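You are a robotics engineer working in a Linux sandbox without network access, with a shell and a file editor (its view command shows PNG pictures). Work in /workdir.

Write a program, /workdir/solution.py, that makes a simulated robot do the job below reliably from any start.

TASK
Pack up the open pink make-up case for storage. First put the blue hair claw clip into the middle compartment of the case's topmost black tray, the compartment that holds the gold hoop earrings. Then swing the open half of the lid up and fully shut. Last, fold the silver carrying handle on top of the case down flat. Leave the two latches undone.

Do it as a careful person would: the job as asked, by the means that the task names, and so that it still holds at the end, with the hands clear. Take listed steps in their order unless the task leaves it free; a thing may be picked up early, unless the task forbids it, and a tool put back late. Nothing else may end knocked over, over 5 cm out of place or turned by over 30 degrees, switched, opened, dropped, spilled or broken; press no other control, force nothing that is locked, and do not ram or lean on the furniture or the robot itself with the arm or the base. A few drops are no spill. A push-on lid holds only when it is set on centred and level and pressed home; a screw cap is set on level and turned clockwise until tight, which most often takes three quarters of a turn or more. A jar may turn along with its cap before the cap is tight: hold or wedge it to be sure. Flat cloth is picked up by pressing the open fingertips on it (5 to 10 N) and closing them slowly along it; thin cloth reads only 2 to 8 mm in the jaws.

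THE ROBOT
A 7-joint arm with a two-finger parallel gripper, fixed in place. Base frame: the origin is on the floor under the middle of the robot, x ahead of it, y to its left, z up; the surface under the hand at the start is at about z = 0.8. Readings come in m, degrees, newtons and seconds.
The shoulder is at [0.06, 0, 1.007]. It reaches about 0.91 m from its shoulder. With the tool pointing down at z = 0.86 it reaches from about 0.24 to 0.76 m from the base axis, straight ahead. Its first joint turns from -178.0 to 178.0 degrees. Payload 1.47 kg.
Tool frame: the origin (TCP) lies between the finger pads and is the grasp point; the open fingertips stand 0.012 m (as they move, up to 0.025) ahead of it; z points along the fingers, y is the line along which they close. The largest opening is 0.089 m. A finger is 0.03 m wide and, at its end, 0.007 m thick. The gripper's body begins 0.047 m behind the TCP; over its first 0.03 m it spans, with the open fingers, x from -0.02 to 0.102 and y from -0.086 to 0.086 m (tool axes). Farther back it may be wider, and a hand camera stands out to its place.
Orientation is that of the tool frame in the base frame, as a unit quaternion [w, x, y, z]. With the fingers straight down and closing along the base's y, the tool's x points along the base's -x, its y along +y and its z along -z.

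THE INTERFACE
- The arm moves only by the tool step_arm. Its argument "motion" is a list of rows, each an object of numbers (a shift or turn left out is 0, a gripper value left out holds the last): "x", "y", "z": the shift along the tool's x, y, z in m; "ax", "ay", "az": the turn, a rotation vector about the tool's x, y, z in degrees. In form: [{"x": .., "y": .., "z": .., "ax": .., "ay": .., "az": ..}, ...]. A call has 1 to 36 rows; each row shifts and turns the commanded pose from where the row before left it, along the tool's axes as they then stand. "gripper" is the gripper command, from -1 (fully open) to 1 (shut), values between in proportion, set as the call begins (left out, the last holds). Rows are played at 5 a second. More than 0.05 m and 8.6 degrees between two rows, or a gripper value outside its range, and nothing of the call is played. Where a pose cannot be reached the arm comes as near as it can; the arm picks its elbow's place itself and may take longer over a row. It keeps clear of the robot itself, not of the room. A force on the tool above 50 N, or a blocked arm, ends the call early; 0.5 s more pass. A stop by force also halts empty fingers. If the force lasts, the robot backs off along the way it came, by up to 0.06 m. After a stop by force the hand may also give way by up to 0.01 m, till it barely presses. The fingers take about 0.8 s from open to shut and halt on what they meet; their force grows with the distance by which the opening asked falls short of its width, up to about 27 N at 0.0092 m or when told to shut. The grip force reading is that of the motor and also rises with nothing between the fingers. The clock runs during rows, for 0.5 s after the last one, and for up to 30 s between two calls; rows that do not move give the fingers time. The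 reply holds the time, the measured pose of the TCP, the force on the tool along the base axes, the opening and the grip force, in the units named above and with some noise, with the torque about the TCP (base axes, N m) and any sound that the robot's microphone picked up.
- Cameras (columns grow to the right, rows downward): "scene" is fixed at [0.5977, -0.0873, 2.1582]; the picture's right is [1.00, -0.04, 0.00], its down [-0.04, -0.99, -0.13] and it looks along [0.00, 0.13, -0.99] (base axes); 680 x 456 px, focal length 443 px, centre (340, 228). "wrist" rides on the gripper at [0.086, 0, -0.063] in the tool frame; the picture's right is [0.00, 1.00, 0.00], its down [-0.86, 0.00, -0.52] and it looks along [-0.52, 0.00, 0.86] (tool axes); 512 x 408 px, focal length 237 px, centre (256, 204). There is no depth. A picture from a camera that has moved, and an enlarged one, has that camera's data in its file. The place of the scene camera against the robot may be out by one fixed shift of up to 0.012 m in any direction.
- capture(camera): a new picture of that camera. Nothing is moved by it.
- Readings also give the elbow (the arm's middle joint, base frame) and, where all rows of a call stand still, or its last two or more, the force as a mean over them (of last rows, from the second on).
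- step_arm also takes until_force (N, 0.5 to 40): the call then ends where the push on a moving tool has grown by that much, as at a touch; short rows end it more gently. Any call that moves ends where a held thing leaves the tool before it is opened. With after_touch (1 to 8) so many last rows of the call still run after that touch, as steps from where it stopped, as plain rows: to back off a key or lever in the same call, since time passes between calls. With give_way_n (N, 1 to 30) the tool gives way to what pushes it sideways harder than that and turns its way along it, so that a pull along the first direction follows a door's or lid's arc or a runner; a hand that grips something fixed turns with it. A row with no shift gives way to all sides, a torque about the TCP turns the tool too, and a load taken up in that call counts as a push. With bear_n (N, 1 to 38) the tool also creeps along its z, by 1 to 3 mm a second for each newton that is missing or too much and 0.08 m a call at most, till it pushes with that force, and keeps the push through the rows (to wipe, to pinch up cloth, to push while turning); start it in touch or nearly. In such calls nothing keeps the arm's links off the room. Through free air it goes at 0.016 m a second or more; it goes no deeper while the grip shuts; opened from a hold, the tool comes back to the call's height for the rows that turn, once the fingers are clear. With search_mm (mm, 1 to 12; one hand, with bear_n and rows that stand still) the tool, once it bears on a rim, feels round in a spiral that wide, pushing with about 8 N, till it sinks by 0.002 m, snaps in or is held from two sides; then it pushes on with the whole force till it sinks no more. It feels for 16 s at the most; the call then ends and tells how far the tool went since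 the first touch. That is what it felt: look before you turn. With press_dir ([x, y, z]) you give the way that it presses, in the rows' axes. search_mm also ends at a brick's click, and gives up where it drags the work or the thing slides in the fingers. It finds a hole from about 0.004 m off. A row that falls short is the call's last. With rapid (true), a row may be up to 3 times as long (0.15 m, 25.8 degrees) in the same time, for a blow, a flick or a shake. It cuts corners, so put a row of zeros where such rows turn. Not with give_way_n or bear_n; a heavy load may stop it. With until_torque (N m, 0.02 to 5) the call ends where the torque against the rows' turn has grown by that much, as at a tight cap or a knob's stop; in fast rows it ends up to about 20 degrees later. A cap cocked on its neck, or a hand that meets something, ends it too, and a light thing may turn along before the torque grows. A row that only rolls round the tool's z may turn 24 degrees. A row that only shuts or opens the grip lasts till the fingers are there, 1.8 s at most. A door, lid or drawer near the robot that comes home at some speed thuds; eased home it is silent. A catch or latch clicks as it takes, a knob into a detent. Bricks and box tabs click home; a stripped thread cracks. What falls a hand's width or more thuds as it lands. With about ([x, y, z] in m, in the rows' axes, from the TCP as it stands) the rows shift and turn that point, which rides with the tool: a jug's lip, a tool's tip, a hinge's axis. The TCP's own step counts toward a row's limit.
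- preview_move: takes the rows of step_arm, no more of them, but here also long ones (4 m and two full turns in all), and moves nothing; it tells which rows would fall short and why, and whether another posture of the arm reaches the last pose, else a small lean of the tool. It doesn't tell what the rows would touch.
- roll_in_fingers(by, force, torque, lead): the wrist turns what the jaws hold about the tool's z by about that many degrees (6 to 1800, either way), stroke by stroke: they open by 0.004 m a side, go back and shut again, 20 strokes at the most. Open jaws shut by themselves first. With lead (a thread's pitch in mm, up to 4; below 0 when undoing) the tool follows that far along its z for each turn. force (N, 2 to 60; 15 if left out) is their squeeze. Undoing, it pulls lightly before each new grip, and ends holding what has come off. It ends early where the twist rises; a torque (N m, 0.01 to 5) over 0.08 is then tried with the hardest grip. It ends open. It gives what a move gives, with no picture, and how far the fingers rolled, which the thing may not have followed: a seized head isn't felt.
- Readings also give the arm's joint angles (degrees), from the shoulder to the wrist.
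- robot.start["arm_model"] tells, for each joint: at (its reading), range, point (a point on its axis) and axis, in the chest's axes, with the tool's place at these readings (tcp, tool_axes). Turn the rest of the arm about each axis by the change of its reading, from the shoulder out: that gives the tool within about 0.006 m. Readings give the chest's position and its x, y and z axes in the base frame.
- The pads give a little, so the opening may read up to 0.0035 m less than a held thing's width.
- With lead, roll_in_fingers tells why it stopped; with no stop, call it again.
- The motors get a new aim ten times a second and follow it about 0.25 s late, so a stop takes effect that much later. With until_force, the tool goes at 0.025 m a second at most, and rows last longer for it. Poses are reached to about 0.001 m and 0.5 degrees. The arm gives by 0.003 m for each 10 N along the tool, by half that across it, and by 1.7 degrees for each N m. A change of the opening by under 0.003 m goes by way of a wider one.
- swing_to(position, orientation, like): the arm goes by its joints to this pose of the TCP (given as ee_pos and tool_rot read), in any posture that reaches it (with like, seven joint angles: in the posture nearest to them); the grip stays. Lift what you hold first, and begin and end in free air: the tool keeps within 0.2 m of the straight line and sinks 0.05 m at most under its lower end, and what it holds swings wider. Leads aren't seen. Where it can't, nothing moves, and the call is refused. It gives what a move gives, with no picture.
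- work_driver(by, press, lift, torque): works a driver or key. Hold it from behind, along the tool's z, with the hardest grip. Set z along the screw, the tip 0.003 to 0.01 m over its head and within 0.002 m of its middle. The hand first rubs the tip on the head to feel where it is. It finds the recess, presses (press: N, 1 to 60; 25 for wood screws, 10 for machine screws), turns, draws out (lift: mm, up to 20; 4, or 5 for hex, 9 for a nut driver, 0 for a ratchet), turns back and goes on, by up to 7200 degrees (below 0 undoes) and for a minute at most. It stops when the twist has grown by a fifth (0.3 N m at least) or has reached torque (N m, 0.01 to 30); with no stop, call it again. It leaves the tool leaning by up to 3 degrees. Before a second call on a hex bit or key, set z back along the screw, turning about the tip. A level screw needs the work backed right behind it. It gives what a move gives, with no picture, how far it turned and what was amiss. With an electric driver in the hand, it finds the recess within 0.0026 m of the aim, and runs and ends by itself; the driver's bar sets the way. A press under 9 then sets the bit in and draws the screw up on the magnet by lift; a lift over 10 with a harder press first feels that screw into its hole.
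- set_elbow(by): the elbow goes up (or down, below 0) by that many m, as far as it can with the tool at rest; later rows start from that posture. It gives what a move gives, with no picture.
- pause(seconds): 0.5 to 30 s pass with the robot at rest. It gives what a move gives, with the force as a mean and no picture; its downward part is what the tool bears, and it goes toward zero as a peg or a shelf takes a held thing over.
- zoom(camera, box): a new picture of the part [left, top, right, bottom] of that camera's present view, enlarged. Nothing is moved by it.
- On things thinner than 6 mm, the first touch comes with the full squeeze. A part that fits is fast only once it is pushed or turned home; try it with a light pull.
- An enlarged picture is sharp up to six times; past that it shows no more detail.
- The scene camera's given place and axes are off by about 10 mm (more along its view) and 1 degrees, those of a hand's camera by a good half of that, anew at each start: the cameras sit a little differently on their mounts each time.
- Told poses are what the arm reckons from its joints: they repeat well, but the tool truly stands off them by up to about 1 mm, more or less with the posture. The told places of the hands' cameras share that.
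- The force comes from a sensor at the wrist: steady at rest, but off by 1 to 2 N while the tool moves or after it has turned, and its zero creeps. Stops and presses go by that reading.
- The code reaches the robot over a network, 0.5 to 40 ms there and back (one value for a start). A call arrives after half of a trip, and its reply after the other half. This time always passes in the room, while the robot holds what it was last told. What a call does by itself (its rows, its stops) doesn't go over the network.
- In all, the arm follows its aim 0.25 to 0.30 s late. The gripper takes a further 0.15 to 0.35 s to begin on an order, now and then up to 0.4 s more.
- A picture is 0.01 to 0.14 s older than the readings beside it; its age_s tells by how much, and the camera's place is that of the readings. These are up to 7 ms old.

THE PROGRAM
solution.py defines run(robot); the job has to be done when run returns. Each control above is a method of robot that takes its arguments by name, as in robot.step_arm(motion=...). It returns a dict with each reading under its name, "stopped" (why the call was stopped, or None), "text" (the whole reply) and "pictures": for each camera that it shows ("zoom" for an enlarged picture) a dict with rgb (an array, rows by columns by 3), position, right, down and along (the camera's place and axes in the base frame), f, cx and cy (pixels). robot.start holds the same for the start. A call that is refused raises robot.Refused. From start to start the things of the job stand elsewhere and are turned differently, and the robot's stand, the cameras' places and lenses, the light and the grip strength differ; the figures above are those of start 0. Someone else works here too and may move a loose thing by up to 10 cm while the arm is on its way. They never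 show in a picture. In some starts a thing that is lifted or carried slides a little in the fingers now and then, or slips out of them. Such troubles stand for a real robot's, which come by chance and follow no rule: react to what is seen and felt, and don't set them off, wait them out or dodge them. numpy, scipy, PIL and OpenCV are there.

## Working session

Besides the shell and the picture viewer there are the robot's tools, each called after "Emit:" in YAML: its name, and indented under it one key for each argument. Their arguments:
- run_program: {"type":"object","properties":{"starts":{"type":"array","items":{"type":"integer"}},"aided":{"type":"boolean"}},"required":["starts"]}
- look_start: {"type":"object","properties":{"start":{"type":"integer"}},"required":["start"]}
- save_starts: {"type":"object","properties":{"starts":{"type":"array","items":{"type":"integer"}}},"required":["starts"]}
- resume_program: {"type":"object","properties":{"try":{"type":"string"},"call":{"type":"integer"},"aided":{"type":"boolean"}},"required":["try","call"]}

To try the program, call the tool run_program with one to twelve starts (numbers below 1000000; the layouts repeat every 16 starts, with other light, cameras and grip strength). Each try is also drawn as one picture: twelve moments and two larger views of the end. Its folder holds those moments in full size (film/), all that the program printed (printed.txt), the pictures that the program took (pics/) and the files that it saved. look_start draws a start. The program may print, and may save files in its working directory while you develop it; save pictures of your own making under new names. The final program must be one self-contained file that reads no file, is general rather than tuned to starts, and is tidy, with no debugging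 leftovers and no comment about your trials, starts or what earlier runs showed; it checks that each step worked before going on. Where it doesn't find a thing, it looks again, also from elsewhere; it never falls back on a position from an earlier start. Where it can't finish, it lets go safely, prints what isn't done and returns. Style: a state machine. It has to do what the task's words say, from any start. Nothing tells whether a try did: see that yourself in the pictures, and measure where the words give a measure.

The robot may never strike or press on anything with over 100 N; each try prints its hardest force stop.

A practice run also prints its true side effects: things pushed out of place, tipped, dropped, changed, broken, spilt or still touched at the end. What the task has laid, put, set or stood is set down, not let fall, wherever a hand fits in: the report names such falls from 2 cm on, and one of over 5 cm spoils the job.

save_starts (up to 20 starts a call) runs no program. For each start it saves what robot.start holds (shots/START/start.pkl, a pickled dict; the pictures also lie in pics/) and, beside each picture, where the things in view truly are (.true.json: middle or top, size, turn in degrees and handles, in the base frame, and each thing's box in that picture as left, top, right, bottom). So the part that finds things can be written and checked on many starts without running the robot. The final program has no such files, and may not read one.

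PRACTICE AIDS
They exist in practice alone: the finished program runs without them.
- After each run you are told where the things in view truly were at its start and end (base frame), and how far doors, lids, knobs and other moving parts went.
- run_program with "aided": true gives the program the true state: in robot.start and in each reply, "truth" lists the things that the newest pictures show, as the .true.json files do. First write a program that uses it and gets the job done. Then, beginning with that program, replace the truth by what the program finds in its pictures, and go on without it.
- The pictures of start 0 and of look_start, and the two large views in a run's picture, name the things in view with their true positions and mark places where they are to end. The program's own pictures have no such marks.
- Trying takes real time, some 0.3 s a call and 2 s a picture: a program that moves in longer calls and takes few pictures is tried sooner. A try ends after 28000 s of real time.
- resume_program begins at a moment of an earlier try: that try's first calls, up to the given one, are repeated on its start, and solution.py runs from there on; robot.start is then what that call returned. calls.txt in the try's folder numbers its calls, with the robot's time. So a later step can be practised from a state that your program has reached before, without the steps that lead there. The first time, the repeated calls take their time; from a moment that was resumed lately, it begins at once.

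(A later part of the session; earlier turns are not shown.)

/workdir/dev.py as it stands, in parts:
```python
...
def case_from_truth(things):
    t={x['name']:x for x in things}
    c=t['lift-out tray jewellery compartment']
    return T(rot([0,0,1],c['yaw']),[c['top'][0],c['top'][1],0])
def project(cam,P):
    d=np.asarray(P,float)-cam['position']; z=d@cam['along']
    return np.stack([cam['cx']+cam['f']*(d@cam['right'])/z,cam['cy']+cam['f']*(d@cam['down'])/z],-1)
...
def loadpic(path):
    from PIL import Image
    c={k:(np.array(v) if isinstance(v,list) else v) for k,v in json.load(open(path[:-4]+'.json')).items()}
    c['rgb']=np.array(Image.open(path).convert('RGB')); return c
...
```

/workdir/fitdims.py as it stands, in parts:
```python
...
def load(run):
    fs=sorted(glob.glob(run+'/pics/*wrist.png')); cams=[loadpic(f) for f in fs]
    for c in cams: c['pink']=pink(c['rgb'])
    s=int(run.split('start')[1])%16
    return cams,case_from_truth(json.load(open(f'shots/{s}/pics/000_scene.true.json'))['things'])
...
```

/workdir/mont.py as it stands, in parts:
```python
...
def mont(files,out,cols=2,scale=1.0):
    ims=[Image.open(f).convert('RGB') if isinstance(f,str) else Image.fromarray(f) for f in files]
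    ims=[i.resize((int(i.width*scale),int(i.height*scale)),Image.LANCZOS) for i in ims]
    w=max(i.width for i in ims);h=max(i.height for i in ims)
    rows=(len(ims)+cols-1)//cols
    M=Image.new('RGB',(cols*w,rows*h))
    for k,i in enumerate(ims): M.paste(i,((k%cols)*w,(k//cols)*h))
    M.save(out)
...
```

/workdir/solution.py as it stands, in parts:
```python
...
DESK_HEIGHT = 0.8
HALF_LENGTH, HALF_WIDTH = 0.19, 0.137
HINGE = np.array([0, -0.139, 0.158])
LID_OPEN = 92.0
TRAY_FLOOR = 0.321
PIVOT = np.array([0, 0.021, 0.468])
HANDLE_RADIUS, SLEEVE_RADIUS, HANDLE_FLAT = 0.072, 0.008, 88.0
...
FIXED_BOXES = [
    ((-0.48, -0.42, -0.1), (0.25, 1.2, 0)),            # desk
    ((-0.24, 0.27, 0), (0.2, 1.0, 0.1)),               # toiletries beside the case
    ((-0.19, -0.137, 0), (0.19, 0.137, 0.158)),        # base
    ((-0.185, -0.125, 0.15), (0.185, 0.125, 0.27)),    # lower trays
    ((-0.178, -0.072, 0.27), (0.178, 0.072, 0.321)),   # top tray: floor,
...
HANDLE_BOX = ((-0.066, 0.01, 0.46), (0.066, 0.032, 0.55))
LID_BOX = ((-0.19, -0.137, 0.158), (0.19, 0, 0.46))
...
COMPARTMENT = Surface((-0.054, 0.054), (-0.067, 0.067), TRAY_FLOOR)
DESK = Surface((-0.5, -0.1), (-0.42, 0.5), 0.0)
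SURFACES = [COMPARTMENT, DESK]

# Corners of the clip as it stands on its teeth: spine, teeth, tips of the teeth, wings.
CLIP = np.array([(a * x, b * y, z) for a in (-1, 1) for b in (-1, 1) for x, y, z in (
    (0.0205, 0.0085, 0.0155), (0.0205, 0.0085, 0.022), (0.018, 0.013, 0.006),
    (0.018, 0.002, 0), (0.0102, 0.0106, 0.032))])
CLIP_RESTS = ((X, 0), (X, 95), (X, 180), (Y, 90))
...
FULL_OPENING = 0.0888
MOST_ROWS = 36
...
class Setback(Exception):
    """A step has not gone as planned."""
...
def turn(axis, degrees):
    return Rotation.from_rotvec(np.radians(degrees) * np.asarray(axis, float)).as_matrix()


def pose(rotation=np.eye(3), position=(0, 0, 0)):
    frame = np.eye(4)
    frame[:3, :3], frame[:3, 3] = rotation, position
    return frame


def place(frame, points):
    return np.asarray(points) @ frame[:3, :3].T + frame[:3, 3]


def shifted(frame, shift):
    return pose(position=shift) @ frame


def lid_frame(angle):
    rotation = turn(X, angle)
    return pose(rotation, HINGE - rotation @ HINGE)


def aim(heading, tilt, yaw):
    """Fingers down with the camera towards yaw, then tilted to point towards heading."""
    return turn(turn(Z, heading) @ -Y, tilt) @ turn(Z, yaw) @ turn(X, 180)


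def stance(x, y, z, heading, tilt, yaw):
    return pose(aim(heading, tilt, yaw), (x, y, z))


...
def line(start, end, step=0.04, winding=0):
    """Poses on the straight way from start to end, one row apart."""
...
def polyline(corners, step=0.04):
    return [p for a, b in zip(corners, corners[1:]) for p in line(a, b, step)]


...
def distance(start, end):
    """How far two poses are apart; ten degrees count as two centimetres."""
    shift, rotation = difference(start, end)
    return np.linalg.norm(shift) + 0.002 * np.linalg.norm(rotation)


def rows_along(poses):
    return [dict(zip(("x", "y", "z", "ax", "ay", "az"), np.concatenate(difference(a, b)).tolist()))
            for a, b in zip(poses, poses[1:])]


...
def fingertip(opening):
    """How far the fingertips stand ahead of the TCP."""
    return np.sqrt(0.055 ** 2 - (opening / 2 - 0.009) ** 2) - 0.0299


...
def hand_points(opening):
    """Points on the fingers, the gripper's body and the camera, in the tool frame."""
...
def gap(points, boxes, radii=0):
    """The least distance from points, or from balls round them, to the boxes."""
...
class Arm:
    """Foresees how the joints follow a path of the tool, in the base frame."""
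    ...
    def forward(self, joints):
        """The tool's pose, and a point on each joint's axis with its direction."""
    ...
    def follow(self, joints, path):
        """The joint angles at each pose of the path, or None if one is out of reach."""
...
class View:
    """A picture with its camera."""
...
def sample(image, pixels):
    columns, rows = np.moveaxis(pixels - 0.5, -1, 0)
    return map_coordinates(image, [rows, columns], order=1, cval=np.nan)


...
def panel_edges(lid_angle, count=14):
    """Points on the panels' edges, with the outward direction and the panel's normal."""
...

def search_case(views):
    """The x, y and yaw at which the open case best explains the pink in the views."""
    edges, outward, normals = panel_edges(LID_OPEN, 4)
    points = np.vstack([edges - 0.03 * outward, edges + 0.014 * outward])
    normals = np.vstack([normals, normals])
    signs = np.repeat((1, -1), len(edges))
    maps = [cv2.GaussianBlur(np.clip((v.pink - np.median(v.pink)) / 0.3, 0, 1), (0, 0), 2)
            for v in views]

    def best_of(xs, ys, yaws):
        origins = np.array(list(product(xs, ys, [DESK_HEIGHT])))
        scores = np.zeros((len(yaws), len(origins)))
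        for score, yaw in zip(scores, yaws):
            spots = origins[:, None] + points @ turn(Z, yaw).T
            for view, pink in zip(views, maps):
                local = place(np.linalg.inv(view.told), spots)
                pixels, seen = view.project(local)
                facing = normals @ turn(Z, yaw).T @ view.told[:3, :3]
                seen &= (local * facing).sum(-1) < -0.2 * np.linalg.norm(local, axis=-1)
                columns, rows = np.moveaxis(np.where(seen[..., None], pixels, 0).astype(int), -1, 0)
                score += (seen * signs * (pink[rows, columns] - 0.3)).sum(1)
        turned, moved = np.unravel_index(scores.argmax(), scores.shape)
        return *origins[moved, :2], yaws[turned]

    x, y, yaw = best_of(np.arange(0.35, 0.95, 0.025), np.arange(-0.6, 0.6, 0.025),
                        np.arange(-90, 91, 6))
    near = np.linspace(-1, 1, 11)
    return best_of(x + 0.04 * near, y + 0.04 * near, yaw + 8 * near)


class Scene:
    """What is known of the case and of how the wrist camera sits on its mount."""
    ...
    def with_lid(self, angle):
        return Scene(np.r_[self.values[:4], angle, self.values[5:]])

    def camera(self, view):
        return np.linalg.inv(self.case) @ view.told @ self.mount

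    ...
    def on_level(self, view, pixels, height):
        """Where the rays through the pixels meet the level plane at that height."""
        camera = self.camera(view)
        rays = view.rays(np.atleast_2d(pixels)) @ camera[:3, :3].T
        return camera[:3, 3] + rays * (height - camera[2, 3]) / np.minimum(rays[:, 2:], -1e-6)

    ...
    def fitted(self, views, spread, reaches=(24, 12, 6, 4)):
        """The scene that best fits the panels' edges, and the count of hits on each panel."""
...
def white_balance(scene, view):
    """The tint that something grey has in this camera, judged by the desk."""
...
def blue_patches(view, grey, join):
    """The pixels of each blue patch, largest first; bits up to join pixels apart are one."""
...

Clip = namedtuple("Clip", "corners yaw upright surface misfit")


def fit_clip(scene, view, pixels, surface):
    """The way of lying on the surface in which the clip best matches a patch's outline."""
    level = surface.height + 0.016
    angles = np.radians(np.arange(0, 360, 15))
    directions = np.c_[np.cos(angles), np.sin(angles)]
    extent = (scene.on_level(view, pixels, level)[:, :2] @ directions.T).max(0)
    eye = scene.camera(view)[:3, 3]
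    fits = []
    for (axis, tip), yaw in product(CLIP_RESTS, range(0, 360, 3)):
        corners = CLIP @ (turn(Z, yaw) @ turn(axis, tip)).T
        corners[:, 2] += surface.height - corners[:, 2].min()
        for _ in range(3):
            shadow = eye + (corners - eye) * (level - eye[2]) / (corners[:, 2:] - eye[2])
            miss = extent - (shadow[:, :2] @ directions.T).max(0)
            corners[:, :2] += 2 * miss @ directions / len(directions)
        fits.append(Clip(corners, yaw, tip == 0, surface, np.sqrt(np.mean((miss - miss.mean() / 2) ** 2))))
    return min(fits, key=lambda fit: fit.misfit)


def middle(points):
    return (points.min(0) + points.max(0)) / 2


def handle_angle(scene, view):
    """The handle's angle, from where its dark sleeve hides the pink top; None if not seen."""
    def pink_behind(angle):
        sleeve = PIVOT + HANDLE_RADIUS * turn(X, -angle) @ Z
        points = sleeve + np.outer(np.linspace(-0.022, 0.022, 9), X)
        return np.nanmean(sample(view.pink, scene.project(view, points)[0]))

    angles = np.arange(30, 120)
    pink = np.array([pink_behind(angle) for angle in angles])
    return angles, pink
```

```bash
cd /workdir && cat > tclip.py <<'E'
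import sys,time,pickle,json,glob; sys.path.insert(0,'/workdir')
import numpy as np, solution as S, dev, cv2, mont
np.set_printoptions(precision=4,suppress=True,linewidth=170)
ims=[]
for s in (15,3,6):
    st=pickle.load(open(f'shots/{s}/start.pkl','rb'))
    th=json.load(open(f'shots/{s}/pics/000_scene.true.json'))['things']+json.load(open(f'shots/{s}/pics/000_wrist.true.json'))['things']
    C=dev.case_from_truth(th); yaw=np.degrees(np.arctan2(C[1,0],C[0,0]))
    sc=S.Scene([C[0,3],C[1,3],.8,yaw,92,0,0,0,0,0,0])
    g=S.white_balance(sc,S.View(st['pictures']['wrist']))
    c=[x for x in th if x['name']=='hair claw clip'][0]; P=np.array(c['centre'])+0.006*np.array([-np.sin(np.radians(c['yaw'])),np.cos(np.radians(c['yaw'])),0])
    P=S.place(np.linalg.inv(sc.case),P)
    for f in sorted(glob.glob(f'runs/007_start{s}/pics/*zoom.png'))[:3]:
        p=dev.loadpic(f); v=S.View(p); px=S.blue_patches(v,g,15)[0]
        t=time.time(); k=S.fit_clip(sc,v,px,S.DESK)
        print(s,f[-12:],round(v.focal),(S.middle(k.corners)-P),k.yaw%180,(c['yaw']-yaw)%180,k.upright,round(k.misfit*1000,2),round(time.time()-t,2))
        im=p['rgb'].copy(); m=np.zeros(im.shape[:2],np.uint8); m[px[:,1].astype(int),px[:,0].astype(int)]=1
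        cv2.drawContours(im,cv2.findContours(m,cv2.RETR_LIST,1)[0],-1,(0,255,0),1)
        for q in sc.project(v,k.corners)[0]: cv2.circle(im,tuple(q.astype(int)),3,(255,0,0),-1)
        ims.append(im)
mont.mont(ims,'/tmp/m1.png',3,0.75)
E
python3 tclip.py
```

```text
15 007_zoom.png 1209 [-0.0046  0.0009  0.    ] 114 114.0 True 0.57 0.04
15 010_zoom.png 867 [-0.0056  0.0022  0.    ] 114 114.0 True 0.84 0.03
15 015_zoom.png 758 [-0.0135  0.0005  0.    ] 120 114.0 False 3.43 0.03
3 006_zoom.png 1209 [0.0036 0.0031 0.    ] 141 140.0 True 0.73 0.1
3 009_zoom.png 863 [ 0.0041  0.0024 -0.003 ] 141 140.0 False 0.84 0.08
3 014_zoom.png 758 [ 0.0014 -0.0015 -0.003 ] 141 140.0 False 1.01 0.04
6 006_zoom.png 1209 [0.0028 0.0105 0.    ] 138 138.0 True 0.38 0.04
6 009_zoom.png 863 [ 0.0006  0.0066 -0.003 ] 138 138.0 False 0.52 0.04
6 014_zoom.png 755 [-0.0083 -0.0007 -0.003 ] 63 138.0 False 1.99 0.04
```

View /tmp/m1.png

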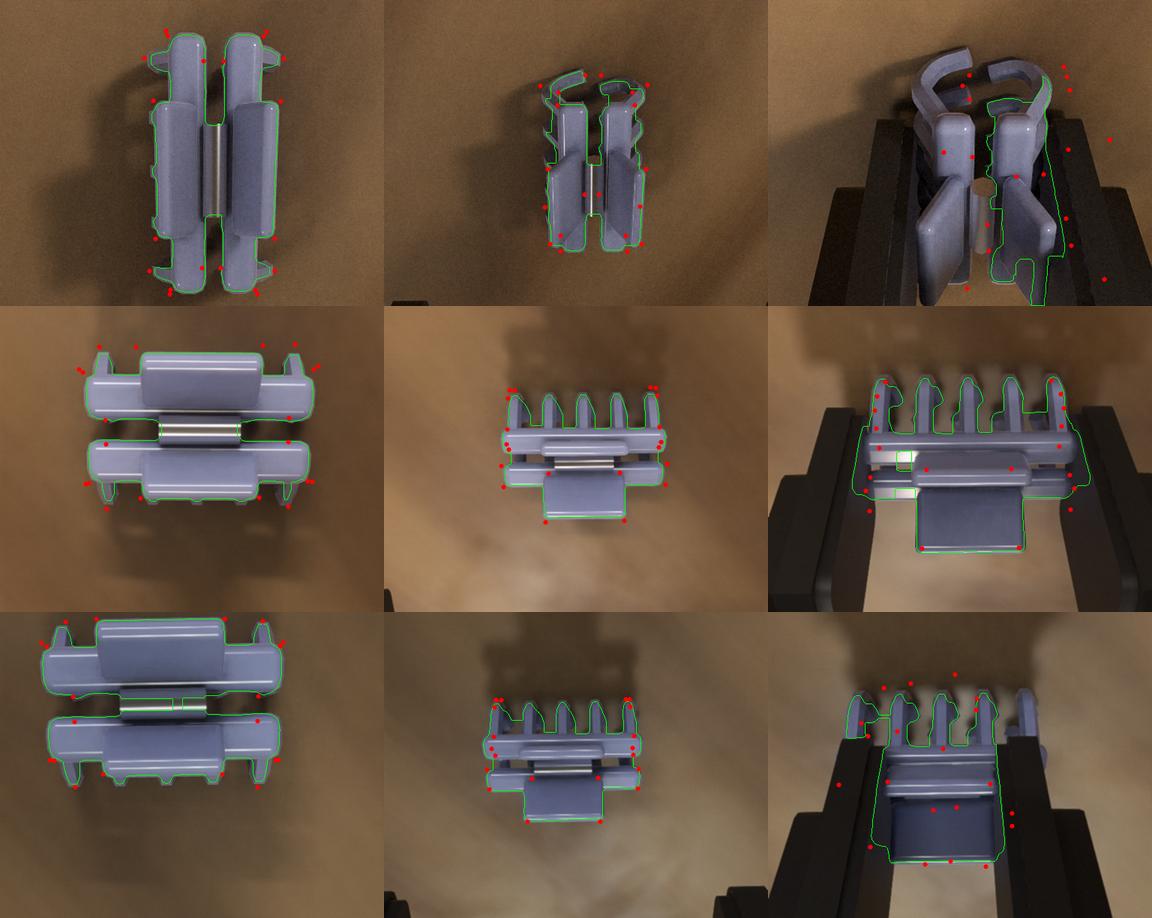

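```bash
cd /workdir && python3 - <<'E'
s=open('solution.py').read()
i=s.index('Clip = namedtuple("Clip"')
s=s[:i]
s=s.replace('def search_case(views):\n    """The x, y and yaw at which the open case best explains the pink in the views."""\n    edges, outward, normals = panel_edges(LID_OPEN, 4)',
 'def search_case(views, lid_angle):\n    """The x, y and yaw at which the case best explains the pink in the views."""\n    edges, outward, normals = panel_edges(lid_angle, 4)')
s+='''def fit_clip(scene, view, pixels, surface):
    """The way of lying on the surface in which the clip best matches a patch's outline."""
    level = surface.height + 0.016
    angles = np.radians(np.arange(0, 360, 15))
    directions = np.c_[np.cos(angles), np.sin(angles)]
    extent = (scene.on_level(view, pixels, level)[:, :2] @ directions.T).max(0)
    eye = scene.camera(view)[:3, 3]
    fits = []
    for (axis, tip), yaw in product(CLIP_RESTS, range(0, 360, 3)):
        corners = CLIP @ (turn(Z, yaw) @ turn(axis, tip)).T
        corners[:, 2] += surface.height - corners[:, 2].min()
        for _ in range(3):
            shadow = eye + (corners - eye) * (level - eye[2]) / (corners[:, 2:] - eye[2])
            miss = extent - (shadow[:, :2] @ directions.T).max(0)
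            corners[:, :2] += 2 * miss @ directions / len(directions)
        misfit = np.sqrt(np.mean((miss - miss.mean() / 2) ** 2)) + (0.0003 if tip else 0)
        fits.append(Clip(corners, middle(corners), yaw, surface, misfit))
    return min(fits, key=lambda fit: fit.misfit)


def surface_under(scene, view, pixel):
    """The surface on which a clip seen at this pixel lies, and its place there."""
    for surface in SURFACES:
        spot = scene.on_level(view, pixel, surface.height + 0.016)[0]
        if surface.x[0] < spot[0] < surface.x[1] and surface.y[0] < spot[1] < surface.y[1]:
            return surface, spot
    return None, None


def sleeve(angle):
    """The middle of the handle's grip, when it is folded by that angle."""
    return PIVOT + HANDLE_RADIUS * turn(X, -angle) @ Z


def handle_angle(scene, view):
    """The handle's angle, from where its dark grip hides the pink top; None if it does not."""
    def pink_at(angle):
        points = sleeve(angle) + np.outer(np.linspace(-0.02, 0.02, 9), X)
        return sample(view.pink, scene.project(view, points)[0]).mean()

    angles = np.arange(40, HANDLE_FLAT + 14, 0.5)
    pink = np.array([pink_at(angle) for angle in angles])
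    print("PINK", pink[::4].round(2).tolist())
    if not np.ptp(pink) > 0.1:
        return None
    dark = pink < middle(pink)
    changes = angles[1:][dark[1:] != dark[:-1]]
    return changes[-2:].mean() if len(changes) > 1 and not dark[-1] else None


# ---------------------------------------------------------------------------- ways for the hand

def grasps(clip):
    """Ways to take hold of the clip from above or aslant, the simplest first."""
    options = []
    for quarter, skew, pitch, roll in product(range(4), (0, -15, 15), (0, -20, 20, -40, 40),
                                              (0, -15, 15)):
        lengthwise = quarter % 2
        yaw = clip.yaw + 90 * quarter + skew
        rotation = aim(0, 0, yaw) @ turn(Y, pitch) @ turn(X, roll)
        width = np.ptp(clip.corners @ rotation[:, 1])
        opening = width + 0.024
        tips = np.array([(x, side * (w / 2 + 0.007), fingertip(w))
                         for w in (width, opening) for x in (-0.015, 0.015) for side in (-1, 1)])
        # The clip stands out on the camera's side, so that it lands before the fingers do.
        position = clip.centre - (0.004 if lengthwise else 0.008) * rotation[:, 0]
        lowest = clip.surface.height + (0.009 if lengthwise and not pitch else 0.004)
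        sink = lowest - position[2] - (tips @ rotation[2]).min()
        position = position + sink / rotation[2, 2] * rotation[:, 2]
        roll_to_come = abs((yaw + 60 + 180) % 360 - 180)
        cost = 30 * lengthwise + abs(skew) + abs(pitch) + 1.5 * abs(roll) + roll_to_come / 30
        options.append((cost, pose(rotation, position), opening))
    return [option[1:] for option in sorted(options, key=lambda option: option[0])]


def way_into_tray(heading, tilt):
    """Past the shut half of the lid and down under its top, with the camera underneath."""
    return [stance(x, y, TRAY_FLOOR + z, heading, tilt, heading + 180) for x, y, z in (
        (-0.28, -0.08, 0.14), (-0.005, -0.07, 0.125), (-0.003, -0.045, 0.1), (0, -0.028, 0.08),
        (0.002, -0.02, 0.062), (0.007, -0.015, 0.042))]


def behind_lid(rotation, angle, spacing=0.0):
    """The pose in which the shut fingers lie against the lid's outer side, at its near end."""
    frame = lid_frame(angle)
    outward = frame[:3, :3] @ -Y
    position = place(frame, (-HALF_LENGTH, -HALF_WIDTH, HINGE[2] + 0.25)) + 0.003 * X
    points = hand_points(0.0) @ rotation.T
    thickness = -(points[points[:, 0] > -0.005] @ outward).min()
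    return pose(rotation, position + (thickness + spacing) * outward)


def way_round_lid(heading, tilt, start):
    rotation = aim(heading, tilt, heading)
    ready = behind_lid(rotation, start, 0.02)
    angles = np.linspace(start, min(start, 4), int(start / 3) + 2)
    return [shifted(ready, -0.07 * X), ready] + [behind_lid(rotation, a) for a in angles]


def behind_handle(heading, dip, angle, spacing=0.0):
    """The pose in which the edge of the shut fingertips lies across the handle's grip."""
    lean = turn(X, -np.interp(angle, (0, HANDLE_FLAT), (20, dip)))
    rotation = lean @ aim(heading, 90, heading)
    contact = sleeve(angle) - (SLEEVE_RADIUS + spacing) * lean @ Y
    return pose(rotation, contact - rotation @ (0, -0.007, fingertip(0.0)))


def way_round_handle(heading, dip):
    return [behind_handle(heading, dip, 0, 0.04)] + [
        behind_handle(heading, dip, angle) for angle in np.linspace(0, HANDLE_FLAT - 10, 21)]


def detours(frame):
    """Ways from a pose out into free air, from none to the widest."""
    x, _, z = frame[:3, 3]
    back = shifted(frame, min(0, -0.3 - x) * X)
    return [[], [shifted(frame, max(0, 0.45 - z) * Z)], [back, shifted(back, max(0, 0.5 - z) * Z)],
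            [shifted(frame, max(0, 0.62 - z) * Z)]]


MEASURING_VIEWS = [stance(-0.33, -0.08, 0.52, 0, 50, 90), stance(-0.3, -0.06, 0.58, 0, 62, 0),
                   stance(-0.33, -0.08, 0.5, 0, 45, -90)]
END_VIEWS = [stance(-0.31, -0.12, 0.48, 0, 58, 0), stance(-0.3, -0.06, 0.58, 0, 62, 0)]
TOP_VIEWS = [stance(-0.12, -0.06, 0.58, 40, 65, 40), stance(-0.2, -0.04, 0.6, 25, 70, 25)]
DESK_VIEW = stance(-0.35, 0, 0.4, 0, 15, 0)
TRAY_VIEW = stance(-0.08, -0.11, 0.48, 25, 50, 25)
OTHER_VIEWS = [stance(-0.35, -0.25, 0.3, 0, 25, 0), stance(-0.35, 0.25, 0.3, 0, 15, 0),
               stance(-0.12, -0.27, 0.5, 0, 40, 0), stance(-0.2, -0.2, 0.56, 35, 50, 35)]


# ---------------------------------------------------------------------------- the job

class Job:
    """The state machine: each state does one step, checks it and names the next state."""

    MOST_VISITS = 8

    def __init__(self, robot):
        self.robot = robot
        self.reading = robot.start
        self.arm = Arm(robot.start)
        self.scene = Scene([0, 0, 0, 0, LID_OPEN] + [0] * 6)
        self.case_known = False
        self.grey = None
        self.clip = self.grasp = self.held = None
        self.lookouts = [DESK_VIEW, TRAY_VIEW]
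        self.trail = []
        self.visits = Counter()
        self.done = dict.fromkeys(("clip stowed", "lid shut", "handle folded"), False)

    def run(self):
        state = self.survey
        while state and self.visits[state] < self.MOST_VISITS:
            self.visits[state] += 1
            print("STATE", state.__name__, self.reading["time"], np.round(self.reading["joint angles"]).tolist())
            try:
                state = state()
            except (Setback, self.robot.Refused) as trouble:
                print(f"{state.__name__}: {trouble}")
                self.attempt(self.withdraw)
                state = self.next_step()
        self.attempt(self.put_back)
        self.attempt(self.park)
        left = [step for step, done in self.done.items() if not done]
        print("Not done: " + ", ".join(left) if left else "The case is packed.")

    def attempt(self, action):
        try:
            action()
        except (Setback, self.robot.Refused) as trouble:
            print(f"{action.__name__}: {trouble}")

    def next_step(self):
        if not self.case_known:
            return self.survey
        if not self.done["clip stowed"]:
            return self.stow_clip if self.holding() else self.seek_clip
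        if not self.done["lid shut"]:
            return self.check_lid
        return None if self.done["handle folded"] else self.check_handle

    # ---- states

    def survey(self):
        """Finds the case roughly, turning the hand to either side if need be."""
        views = [self.look("scene"), self.look()]
        self.scene = Scene(np.r_[0, 0, 0, 0, self.scene.values[4:]])
        here = self.tool
        self.move([pose(here[:3, :3], (0.27, 0.6 * here[1, 3], DESK_HEIGHT + 0.53))])
        views += [self.look("scene"), self.look()]
        for swing in (0, 35, -70):
            if swing:
                self.move([pose(turn(Z, swing)) @ self.tool])
                views += [self.look("scene"), self.look()]
            x, y, yaw = search_case(views, self.scene.lid_angle)
            guess = Scene(np.r_[x, y, DESK_HEIGHT, yaw, self.scene.values[4:]])
            scene, hits = guess.fitted(views[1::2], Scene.FIRST_SPREAD)
            print("survey", scene.values.round(3), hits)
            if hits.sum() >= 60:
                self.scene, self.views, self.trail = scene, views[1::2], []
                return self.measure
        raise Setback("the case is not in view")

    def measure(self):
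        """Fits the case and the camera's mounting to views with the hand rolled round."""
        for viewpoint in MEASURING_VIEWS:
            self.travel(viewpoint)
            self.views.append(self.look())
        start = Scene(np.r_[self.scene.values[:5], np.zeros(6)])
        self.scene, hits = start.fitted(self.views, Scene.FIRST_SPREAD)
        print("measure", self.scene.values.round(4), hits)
        if hits.sum() < 200:
            raise Setback("the pictures of the case do not agree")
        self.grey = np.median([white_balance(self.scene, view) for view in self.views[:2]], axis=0)
        self.case_known = True
        return self.next_step()

    def seek_clip(self):
        """Looks from one place after another; a clip in the compartment is the step done."""
        self.held = None
        self.grip(0.05)
        for viewpoint in self.lookouts + OTHER_VIEWS:
            if not self.travel(viewpoint, needed=False):
                continue
            self.clip = self.find_clip(self.look())
            if self.clip is None:
                continue
            if self.clip.surface is not COMPARTMENT:
                return self.reach_clip
            self.done["clip stowed"] = True
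            return self.check_lid
        raise Setback("the clip is not in view")

    def reach_clip(self):
        """Brings the open fingers over the clip and sees whether it still lies there."""
        for grasp, opening in grasps(self.clip):
            way = [grasp @ pose(position=-0.07 * Z), shifted(grasp, 0.01 * Z)]
            if self.enter(way, opening, 0.008):
                break
        else:
            raise Setback("there is no room to take hold of the clip")
        self.grip(opening)
        before, self.clip = self.clip, self.find_clip(self.look())
        if self.clip is None:
            self.lookouts = [DESK_VIEW, TRAY_VIEW]
            return self.seek_clip
        shift = (self.clip.centre - before.centre) * (1, 1, 0)
        twist = (self.clip.yaw - before.yaw + 90) % 180 - 90
        if np.linalg.norm(shift) > 0.005 or abs(twist) > 9:
            return self.reach_clip
        self.grasp = shifted(grasp, shift)
        return self.pick_clip

    def pick_clip(self):
        above = self.grasp @ pose(position=-0.07 * Z)
        self.lookouts = [DESK_VIEW, TRAY_VIEW]
        self.move([above])
        if not self.go(line(above, self.grasp, 0.004), until_force=5):
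            if distance(self.tool, self.grasp) > 0.008:
                raise Setback("the fingers met something on the way down")
            self.move([self.tool @ pose(position=-0.003 * Z)])
        self.grip(0)
        self.held = place(np.linalg.inv(self.tool), self.clip.corners)
        print("grip", self.opening)
        if not self.holding():
            self.grip(0.05)
            raise Setback("the fingers closed on nothing")
        self.move([above], 0.015)
        self.trail = []
        if not self.holding():
            raise Setback("the clip slipped out")
        return self.stow_clip

    def stow_clip(self):
        """Lowers the clip into the middle compartment till it touches, and lets go."""
        ways = (way_into_tray(*angles) for angles in (
            (58, 41), (58, 45), (55, 48), (52, 52), (45, 52)))
        way = self.enter_first(ways, self.opening, 0.005, "the tray")
        self.confirm_case()
        self.lookouts = [TRAY_VIEW, DESK_VIEW]
        self.move(way[1:2], 0.03)
        self.move(way[2:-1], 0.01, until_force=6)
        lowest = (np.vstack([hand_points(round(self.opening, 3)), self.held]) @ way[-1][2, :3]).min()
        touch = shifted(way[-1], (TRAY_FLOOR - lowest - way[-1][2, 3]) * Z)
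        self.go(polyline([self.tool, way[-1], shifted(way[-1], -0.018 * Z)], 0.0015), until_force=2.5)
        print("touch", (self.tool[:3, 3] - touch[:3, 3]).round(4), self.reading["stopped"], self.reading["force"])
        if not self.holding():
            raise Setback("the clip slipped out")
        if self.tool[2, 3] > touch[2, 3] + 0.018:
            raise Setback("the hand met something above the tray's floor")
        self.grip(self.opening + 0.012)
        self.held = None
        self.move(way[-2:1:-1], 0.01)
        self.move([shifted(way[1], -0.02 * Y)], 0.02)
        self.trail = []
        return self.seek_clip

    def check_lid(self):
        for viewpoint in END_VIEWS:
            if not self.travel(viewpoint, needed=False):
                continue
            view = self.look()
            fits = [self.scene.with_lid(angle).fitted([view], Scene.LATER_SPREAD, (12, 6, 4))
                    for angle in (0, 6, 12, 18, 24, 30, LID_OPEN)]
            scene, hits = max(fits, key=lambda fit: fit[1].sum())
            print("lid", scene.values[:5].round(4), hits)
            if hits[:3].sum() >= 25 and hits[3:].sum() >= 20:
                self.scene = scene
                self.done["lid shut"] = scene.lid_angle < 0.8
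                return self.check_handle if self.done["lid shut"] else self.shut_lid
        self.case_known = False
        raise Setback("the lid is not where it was expected")

    def shut_lid(self):
        """Lifts the lid round its hinge on the shut fingers and eases it home."""
        self.grip(0)
        ways = (way_round_lid(*angles, self.scene.lid_angle) for angles in (
            (-6, 81), (5, 75), (-10, 70), (15, 75), (5, 62), (20, 62)))
        way = self.enter_first(ways, 0.0, 0.008, "the lid", touching="lid")
        self.move(way[1:], 0.015, until_force=15)
        print("swept", self.reading["force"])
        rotation = way[-1][:3, :3]
        self.go(line(self.tool, behind_lid(rotation, -2.5), 0.001), until_force=4)
        print("home", (self.tool - behind_lid(rotation, 0))[:3, 3].round(4), self.reading["stopped"], self.reading["force"])
        away = behind_lid(rotation, 0, 0.035)
        self.move([away, shifted(away, -0.06 * X)], 0.015)
        self.scene, self.trail = self.scene.with_lid(0), []
        return self.check_lid

    def check_handle(self):
        for viewpoint in TOP_VIEWS:
            if self.travel(viewpoint, needed=False):
                angle = handle_angle(self.scene, self.zoom(self.look(), sleeve(70), 0.09))
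                print("handle", angle)
                self.done["handle folded"] = angle is not None and angle > HANDLE_FLAT - 4
                return None if self.done["handle folded"] else self.fold_handle
        raise Setback("the handle cannot be looked at")

    def fold_handle(self):
        """Leads the handle's grip round its pivot with the fingertips and presses it down."""
        self.grip(0)
        for angles in ((45, 70), (45, 60), (35, 60), (35, 50), (25, 50)):
            way = way_round_handle(*angles)
            if self.enter(way, 0.0, 0.006, touching="handle"):
                break
        else:
            raise Setback("the handle is out of reach")
        self.move(way[1:], 0.005, until_force=15)
        print("swept", angles, self.reading["force"])
        flat = behind_handle(*angles, HANDLE_FLAT)
        self.go(polyline([self.tool, flat, shifted(flat, -0.008 * Z)], 0.001), until_force=4)
        print("home", (self.tool - flat)[:3, 3].round(4), self.reading["stopped"], self.reading["force"])
        self.move([shifted(flat, 0.02 * Z), shifted(flat, (-0.04, -0.06, 0.07))], 0.015)
        self.trail = []
        return self.check_handle

    # ---- endings

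    def withdraw(self):
        """Backs out the way the hand came, as far as the last place in free air."""
        way, self.trail = self.trail[::-1], []
        if way:
            self.go(polyline([self.tool] + way))
        self.trail = []

    def put_back(self):
        """Sets a clip that is still in the hand down on the desk."""
        if not self.holding():
            return
        above = stance(-0.33, self.clip.centre[1].clip(-0.2, 0.2), 0.08, 0, 0, -90)
        self.travel(above)
        self.go(line(above, shifted(above, -0.06 * Z), 0.002), until_force=3)
        self.grip(self.opening + 0.02)
        self.held = None
        self.move([above])

    def park(self):
        if self.case_known:
            self.travel(stance(-0.33, -0.08, 0.56, 0, 45, 0))

    # ---- looking

    def look(self, camera="wrist"):
        return View(self.robot.capture(camera=camera)["pictures"][camera])

    def scale(self, view, spot):
        """Pixels to the metre at that spot."""
        return view.focal / place(np.linalg.inv(self.scene.camera(view)), spot)[2]

    def zoom(self, view, spot, reach):
        """An enlarged picture that shows at least that far round the spot."""
        half = view.size / view.size[1] * np.clip(reach * self.scale(view, spot), 34, 200)
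        centre = np.clip(self.scene.project(view, spot)[0], half, view.size - half)
        box = np.r_[centre - half, centre + half].astype(int).tolist()
        return View(self.robot.zoom(camera="wrist", box=box)["pictures"]["zoom"])

    def find_clip(self, view):
        """The clip, if a blue patch in the view has its size and outline."""
        for patch in blue_patches(view, self.grey, 5):
            surface, spot = surface_under(self.scene, view, patch.mean(0))
            if surface is None or not 1e-4 < len(patch) / self.scale(view, spot) ** 2 < 25e-4:
                continue
            close = self.zoom(view, spot, 0.04)
            join = int(0.006 * self.scale(close, spot))
            for outline in blue_patches(close, self.grey, join)[:2]:
                clip = fit_clip(self.scene, close, outline, surface)
                print("clip", clip.centre.round(4), clip.yaw, round(clip.misfit * 1000, 2))
                if clip.misfit < 0.003:
                    return clip
        return None

    def confirm_case(self):
        scene, hits = self.scene.fitted([self.look()], Scene.LATER_SPREAD, (12, 6, 4))
        print("confirm", (scene.values - self.scene.values)[:5].round(4), hits)
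        if hits.sum() < 12 or distance(scene.case, self.scene.case) > 0.008:
            self.case_known = False
            raise Setback("the case is no longer where it was")

    # ---- moving

    @property
    def tool(self):
        w, x, y, z = self.reading["tool_rot"]
        measured = pose(Rotation.from_quat((x, y, z, w)).as_matrix(), self.reading["ee_pos"])
        return np.linalg.inv(self.scene.case) @ measured

    @property
    def opening(self):
        return float(np.clip(self.reading["gripper_width"], 0, FULL_OPENING))

    def holding(self):
        return self.held is not None and self.opening > 0.008

    def grip(self, opening):
        command = float(np.clip(1 - 2 * opening / FULL_OPENING, -1, 1))
        self.reading = self.robot.step_arm(motion=[{}] * 7, gripper=command)

    def go(self, path, **options):
        """Plays the path and tells whether the hand came to its end."""
        self.trail = self.trail or [self.tool]
        for first in range(0, len(path), MOST_ROWS):
            part = path[first:first + MOST_ROWS]
            self.reading = self.robot.step_arm(motion=rows_along([self.tool] + part), **options)
            apart = [distance(self.tool, goal) for goal in part]
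            self.trail += part[:np.argmin(apart)]
            if self.reading["stopped"] or apart[-1] > 0.008:
                return False
        return True

    def move(self, corners, step=0.04, **options):
        if not self.go(polyline([self.tool] + corners, step), **options):
            raise Setback(self.reading["stopped"] or "the arm fell short")

    def room(self, points, radii=0, touching=None):
        """The least distance to the obstacles, other than the one that is to be touched."""
        least = gap(points, FIXED_BOXES + ([] if touching == "handle" else [HANDLE_BOX]), radii)
        if touching == "lid":
            return least
        on_lid = place(lid_frame(-self.scene.lid_angle), points)
        return min(least, gap(on_lid, [LID_BOX], radii))

    def hand_room(self, path, opening, touching=None):
        points = hand_points(round(opening, 3))
        if self.holding():
            points = np.vstack([points, self.held])
        return self.room(np.vstack([place(frame, points) for frame in path]), 0, touching)

    def rehearse(self, joints, path, touching=None):
        """The joint angles at the path's end, or None if the arm cannot follow it freely."""
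        postures = self.arm.follow(joints, [self.scene.case @ frame for frame in path])
        if postures is None:
            return None
        balls = place(np.linalg.inv(self.scene.case), [self.arm.balls(q) for q in postures])
        return postures[-1] if self.room(balls, Arm.BALL_RADII, touching) > 0.005 else None

    def route(self, goal, opening):
        """A free path to the goal and the joint angles there, or None."""
        start, joints = self.tool, np.radians(self.reading["joint angles"])
        wanted = min(0.025, self.hand_room([start, goal], opening) - 0.003)
        choices = product(enumerate(detours(start)), enumerate(detours(goal)))
        for (_, out), (_, back) in sorted(choices, key=lambda pair: pair[0][0] + pair[1][0]):
            out, back = [start] + out, back[::-1] + [goal]
            crossings = [line(out[-1], back[0], winding=winding) for winding in (0, -1, 1)]
            for crossing in sorted(crossings, key=len)[:2]:
                path = polyline(out) + crossing + polyline(back)
                end = self.rehearse(joints, path)
                if end is not None and self.hand_room(path, opening) >= wanted:
                    return path, end
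        return None

    def enter(self, way, opening, margin, touching=None):
        """Goes to the start of the way, if the hand can then follow it with that margin."""
        inside = polyline(way, 0.02)
        if self.hand_room(way + inside, opening, touching) < margin:
            return False
        route = self.route(way[0], max(opening, self.opening))
        if route is None:
            return False
        path, joints = route
        if inside and self.rehearse(joints, inside, touching) is None:
            return False
        if self.falls_short(path + inside):
            return False
        self.trail = []
        if not self.go(path + path[-1:]):
            self.trail = self.trail[-2:]
            raise Setback(self.reading["stopped"] or "the arm fell short")
        self.trail = []
        return True

    def falls_short(self, path):
        """Asks the robot, which alone knows where it would meet itself."""
        picked = path[::-int(np.ceil(len(path) / MOST_ROWS))][::-1]
        reply = self.robot.preview_move(motion=rows_along([self.tool] + picked))
        if "would fall short" in reply:
            print("PREVIEW", reply["text"][:400])
        return "would fall short" in reply

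    def enter_first(self, ways, opening, margin, aim_name, touching=None):
        for way in ways:
            if self.enter(way, opening, margin, touching):
                return way
        raise Setback(f"{aim_name} is out of reach")

    def travel(self, goal, needed=True):
        arrived = self.enter([goal], self.opening, 0.015)
        if needed and not arrived:
            raise Setback("there is no free way")
        return arrived


def run(robot):
    Job(robot).run()
'''
s=s.replace('''SURFACES = [COMPARTMENT, DESK]
''','''SURFACES = [COMPARTMENT, DESK]
Clip = namedtuple("Clip", "corners centre yaw surface misfit")
''')
s=s.replace('''def rows_along(poses):''','''def middle(values):
    return (values.min(0) + values.max(0)) / 2


def rows_along(poses):''')
open('solution.py','w').write(s)
E
cat > fake.py <<'E'
"""kinematic stand-in: checks reach, routes and clearances for every stand"""
import sys,time,pickle,json,io,contextlib; sys.path.insert(0,'/workdir')
import numpy as np, solution as S, dev
from scipy.spatial.transform import Rotation as Rot
np.set_printoptions(precision=3,suppress=True,linewidth=170)
class Fake:
    class Refused(Exception): pass
    def __init__(s,n):
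        s.start=pickle.load(open(f'/workdir/shots/{n}/start.pkl','rb')); s.arm=S.Arm(s.start)
        s.arm.high[3]=np.radians(176)
        s.q=np.radians(s.start['arm_model']['at']); s.w=.0888; s.t=0; s.obj=0; s.Q=[]
        th=json.load(open(f'/workdir/shots/{n}/pics/000_scene.true.json'))['things']+json.load(open(f'/workdir/shots/{n}/pics/000_wrist.true.json'))['things']
        s.C=dev.case_from_truth(th); s.C[2,3]=.8; s.yaw=np.degrees(np.arctan2(s.C[1,0],s.C[0,0]))
        c=[x for x in th if x['name']=='hair claw clip'][0]
        s.clip=(*S.place(np.linalg.inv(s.C),c['centre'])[:2],c['yaw']-s.yaw)
    def step_arm(s,motion,gripper=None,**kw):
        M=s.arm.forward(s.q)[0]; assert 1<=len(motion)<=36
        if gripper is not None: s.w=max(s.obj,.0888*(1-gripper)/2)
        for r in motion:
            d=np.array([r.get(k,0) for k in 'x y z ax ay az'.split()])
            assert np.linalg.norm(d[:3])<.05 and np.linalg.norm(d[3:])<8.6,d
            M=M@S.pose(S.turn(d[3:],1),d[:3]); q=s.arm.follow(s.q,[M]); s.t+=max(.2,np.linalg.norm(d[:3])/.025*('until_force' in kw))
            if q is None: print('SHORT'); break
            s.q=q[0]; s.Q.append(s.q)
        M=s.arm.forward(s.q)[0]; s.t+=.5
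        return {'ee_pos':M[:3,3],'tool_rot':dev.R2q(M[:3,:3]),'joint angles':np.degrees(s.q),'gripper_width':s.w,'stopped':None,'time':round(s.t,1),'force':[0,0,0]}
    def preview_move(s,motion): return {}
class Job(S.Job):
    def look(s,camera='wrist'): return None
    def zoom(s,*a): return None
    def confirm_case(s): pass
    def survey(s):
        here=s.tool; s.move([S.pose(here[:3,:3],(0.27,0.6*here[1,3],1.33))]); r=s.robot
        s.scene=S.Scene([*r.C[:3,3],r.yaw,92,0,0,0,0,0,0]); s.trail=[]; return s.measure
    def measure(s):
        for v in S.MEASURING_VIEWS: s.travel(v)
        s.case_known=True; return s.next_step()
    def find_clip(s,view):
        if s.visits[s.stow_clip]: return S.Clip(None,None,0,S.COMPARTMENT,0)
        x,y,yaw=s.robot.clip; c=S.CLIP@S.turn(S.Z,yaw).T+(x,y,0); return S.Clip(c,S.middle(c),yaw,S.DESK,0)
    def grip(s,o):
        s.robot.obj=.024 if (o==0 and not s.done['clip stowed']) else 0; super().grip(o)
    def check_lid(s):
        if not s.travel(S.END_VIEWS[0],False): print('NO endview')
        s.done['lid shut']=s.scene.lid_angle<1
        return s.check_handle if s.done['lid shut'] else s.shut_lid
    def check_handle(s):
        if not s.travel(S.TOP_VIEWS[0],False): print('NO topview')
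        s.done['handle folded']=s.visits[s.fold_handle]>0
        return None if s.done['handle folded'] else s.fold_handle
    def enter(s,way,*a,**k):
        ok=super().enter(way,*a,**k); s.log.append('+' if ok else '-'); return ok
def trial(n,clip=None,verbose=False):
    r=Fake(n)
    if clip is not None: r.clip=clip
    j=Job(r); j.log=[]; o=io.StringIO(); t=time.time()
    with contextlib.redirect_stdout(o): j.run()
    L=o.getvalue().split('\n')
    if verbose: print(o.getvalue())
    Q=np.degrees(r.Q)
    print(n,np.round(r.clip,2),''.join(j.log)[:60],[l for l in L if l and l.split()[0] not in('STATE','grip','touch','swept','home')][:4],'T',round(r.t),'cpu',round(time.time()-t,1),'J4',Q[:,3].min().round(),Q[:,3].max().round(),'max',np.abs(Q).max(0).round())
if __name__=='__main__':
    for n in (map(int,sys.argv[1:]) if sys.argv[1:] else range(16)): trial(n,verbose=len(sys.argv)==2)
E
python3 fake.py
```

```text
0 [ -0.26   0.04 -31.  ] ++++-------+----------------------------------------++ ['stow_clip: the tray is out of reach', 'stow_clip: the tray is out of reach', 'stow_clip: the tray is out of reach', 'stow_clip: the tray is out of reach'] T 50 cpu 1.6 J4 71.0 143.0 max [100.  51.  47. 143.  48. 139. 138.]
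1 [ -0.31  -0.24 128.  ] +++++----------------------------------------++ ['stow_clip: the tray is out of reach', 'stow_clip: the tray is out of reach', 'stow_clip: the tray is out of reach', 'stow_clip: the tray is out of reach'] T 49 cpu 1.5 J4 72.0 165.0 max [ 78.  57.  29. 165.  36. 137. 139.]
2 [ -0.43   0.16 -79.  ] +++++----------------------------------------++ ['stow_clip: the tray is out of reach', 'stow_clip: the tray is out of reach', 'stow_clip: the tray is out of reach', 'stow_clip: the tray is out of reach'] T 50 cpu 1.6 J4 72.0 144.0 max [ 77.  55.  30. 144.  56. 138. 142.]
3 [ -0.3    0.23 140.  ] +++++----------------------------------------++ ['stow_clip: the tray is out of reach', 'stow_clip: the tray is out of reach', 'stow_clip: the tray is out of reach', 'stow_clip: the tray is out of reach'] T 49 cpu 1.6 J4 73.0 125.0 max [ 72.  56.  38. 125.  32. 134. 156.]
4 [ -0.3    0.11 -84.  ] +++++----------------------------------------++ ['stow_clip: the tray is out of reach', 'stow_clip: the tray is out of reach', 'stow_clip: the tray is out of reach', 'stow_clip: the tray is out of reach'] T 50 cpu 1.5 J4 73.0 157.0 max [ 61.  70.  22. 157.  53. 133. 147.]
5 [ -0.37  -0.15 149.  ] +++++----------------------------------------++ ['stow_clip: the tray is out of reach', 'stow_clip: the tray is out of reach', 'stow_clip: the tray is out of reach', 'stow_clip: the tray is out of reach'] T 49 cpu 1.5 J4 71.0 173.0 max [100.  56.  47. 173.  45. 139. 138.]
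6 [ -0.33   0.08 -42.  ] +++++----------------------------------------++ ['stow_clip: the tray is out of reach', 'stow_clip: the tray is out of reach', 'stow_clip: the tray is out of reach', 'stow_clip: the tray is out of reach'] T 49 cpu 1.5 J4 72.0 146.0 max [ 78.  54.  29. 146.  40. 137. 140.]
7 [  -0.34   -0.12 -122.  ] +++++----------------------------------------++ ['stow_clip: the tray is out of reach', 'stow_clip: the tray is out of reach', 'stow_clip: the tray is out of reach', 'stow_clip: the tray is out of reach'] T 52 cpu 1.6 J4 73.0 160.0 max [ 53.  68.  30. 160.  48. 133. 152.]
8 [  -0.44   -0.03 -129.  ] ++++-------+----------------------------------------++ ['stow_clip: the tray is out of reach', 'stow_clip: the tray is out of reach', 'stow_clip: the tray is out of reach', 'stow_clip: the tray is out of reach'] T 56 cpu 2.3 J4 74.0 159.0 max [ 35.  61.  22. 159.  55. 131. 168.]
9 [  -0.26   -0.07 -163.  ] ++++------------------+------------------------------------- ['stow_clip: the tray is out of reach', 'stow_clip: the tray is out of reach', 'stow_clip: the tray is out of reach', 'stow_clip: the tray is out of reach'] T 53 cpu 1.6 J4 71.0 172.0 max [100.  63.  47. 172.  41. 139. 144.]
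10 [ -0.33   0.17 -13.  ] +++++----------------------------------------++ ['stow_clip: the tray is out of reach', 'stow_clip: the tray is out of reach', 'stow_clip: the tray is out of reach', 'stow_clip: the tray is out of reach'] T 51 cpu 1.4 J4 73.0 136.0 max [ 53.  58.  19. 136.  48. 132. 150.]
11 [ -0.35   0.19 115.  ] +++++----------------------------------------++ ['stow_clip: the tray is out of reach', 'stow_clip: the tray is out of reach', 'stow_clip: the tray is out of reach', 'stow_clip: the tray is out of reach'] T 48 cpu 1.4 J4 72.0 130.0 max [ 72.  65.  71. 130.  29. 134. 169.]
12 [-0.44 -0.02  6.  ] +++++----------------------------------------++ ['stow_clip: the tray is out of reach', 'stow_clip: the tray is out of reach', 'stow_clip: the tray is out of reach', 'stow_clip: the tray is out of reach'] T 51 cpu 1.5 J4 70.0 169.0 max [ 90.  62.  59. 169.  66. 142. 139.]
13 [-0.35 -0.21 37.  ] +++++----------------------------------------++ ['stow_clip: the tray is out of reach', 'stow_clip: the tray is out of reach', 'stow_clip: the tray is out of reach', 'stow_clip: the tray is out of reach'] T 52 cpu 1.5 J4 72.0 165.0 max [ 81.  50.  42. 165.  36. 134. 145.]
14 [ -0.31  -0.11 -15.  ] +++++----------------------------------------++ ['stow_clip: the tray is out of reach', 'stow_clip: the tray is out of reach', 'stow_clip: the tray is out of reach', 'stow_clip: the tray is out of reach'] T 50 cpu 1.4 J4 71.0 173.0 max [100.  64.  47. 173.  41. 139. 138.]
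15 [ -0.35   0.06 114.  ] +++++----------------------------------------++ ['stow_clip: the tray is out of reach', 'stow_clip: the tray is out of reach', 'stow_clip: the tray is out of reach', 'stow_clip: the tray is out of reach'] T 49 cpu 1.8 J4 71.0 152.0 max [100.  55.  47. 152.  45. 139. 137.]
```

```bash
cd /workdir && cat > /tmp/t.py <<'E'
import sys; sys.path.insert(0,'/workdir')
from fake import *
import coll
c=S.CLIP+(-.35,0,0); clip=S.Clip(c,S.middle(c),0,S.DESK,0)
g,o=S.grasps(clip)[0]; held=S.place(np.linalg.inv(g),c); print(g[:3,3],o)
def gaps(P): 
    B=S.FIXED_BOXES+[S.HANDLE_BOX]; d=[S.gap(P,[b]) for b in B]; return round(min(d)*1000),int(np.argmin(d))
for a in ((58,38),(58,41),(58,45),(55,48),(52,52),(45,52)):
    w=S.way_into_tray(*a)
    print(a,'hand',[gaps(S.place(p,S.hand_points(.024))) for p in w],'open',[gaps(S.place(p,S.hand_points(.036)))[0] for p in w],'clip',[gaps(S.place(p,held))[0] for p in w])
    out=''
    for n in range(16):
        r=Fake(n); q=np.radians([np.degrees(np.arctan2(r.C[1,3],r.C[0,3])),-20,0,90,0,60,100])
        M=r.arm.forward(q)[0]; P=S.line(np.linalg.inv(r.C)@M,w[0])+S.polyline(w,.02)
        Q=r.arm.follow(q,[r.C@p for p in P]); out+=' %4s'%('x' if Q is None else int(np.degrees(np.array(Q)[:,3].min())))
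    print('    ',out)
E
python3 /tmp/t.py
```

```text
[-0.358  0.     0.029] 0.05
(58, 38) hand [(90, 8), (38, 11), (27, 7), (14, 11), (15, 11), (9, 7)] open [89, 35, 25, 12, 15, 9] clip [95, 37, 20, 21, 23, 3]
        25   61   53   61   28   61    x   29   50   77    x   78   53   60   77   61
(58, 41) hand [(89, 8), (37, 11), (28, 7), (16, 11), (16, 5), (9, 7)] open [89, 34, 26, 14, 16, 9] clip [95, 37, 20, 21, 23, 3]
        41   65   58   66   39   65   33   40   56   80    x   81   58   65   80   65
(58, 45) hand [(89, 8), (36, 11), (29, 11), (19, 11), (14, 5), (9, 7)] open [88, 34, 26, 16, 14, 9] clip [94, 37, 21, 22, 23, 3]
        50   70   64   71   48   70   45   48   62   84    x   85   64   71   84   70
(55, 48) hand [(89, 8), (36, 11), (28, 11), (18, 11), (10, 5), (5, 5)] open [89, 33, 25, 15, 10, 5] clip [93, 37, 22, 23, 23, 3]
        59   77   71   78   57   77   56   57   69   90   40   91   71   77   90   77
(52, 52) hand [(90, 8), (36, 11), (27, 11), (16, 5), (5, 5), (0, 5)] open [90, 32, 25, 14, 5, 0] clip [92, 38, 23, 25, 24, 4]
        68   83   79   84   66   83   65   66   76   94   54   94   79   84   94   83
(45, 52) hand [(91, 8), (36, 11), (24, 11), (9, 5), (-3, 5), (-8, 5)] open [92, 32, 20, 9, -3, -8] clip [91, 38, 22, 25, 24, 4]
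        75   89   84   89   74   89   73   74   83   95   64   94   84   88   95   89
```

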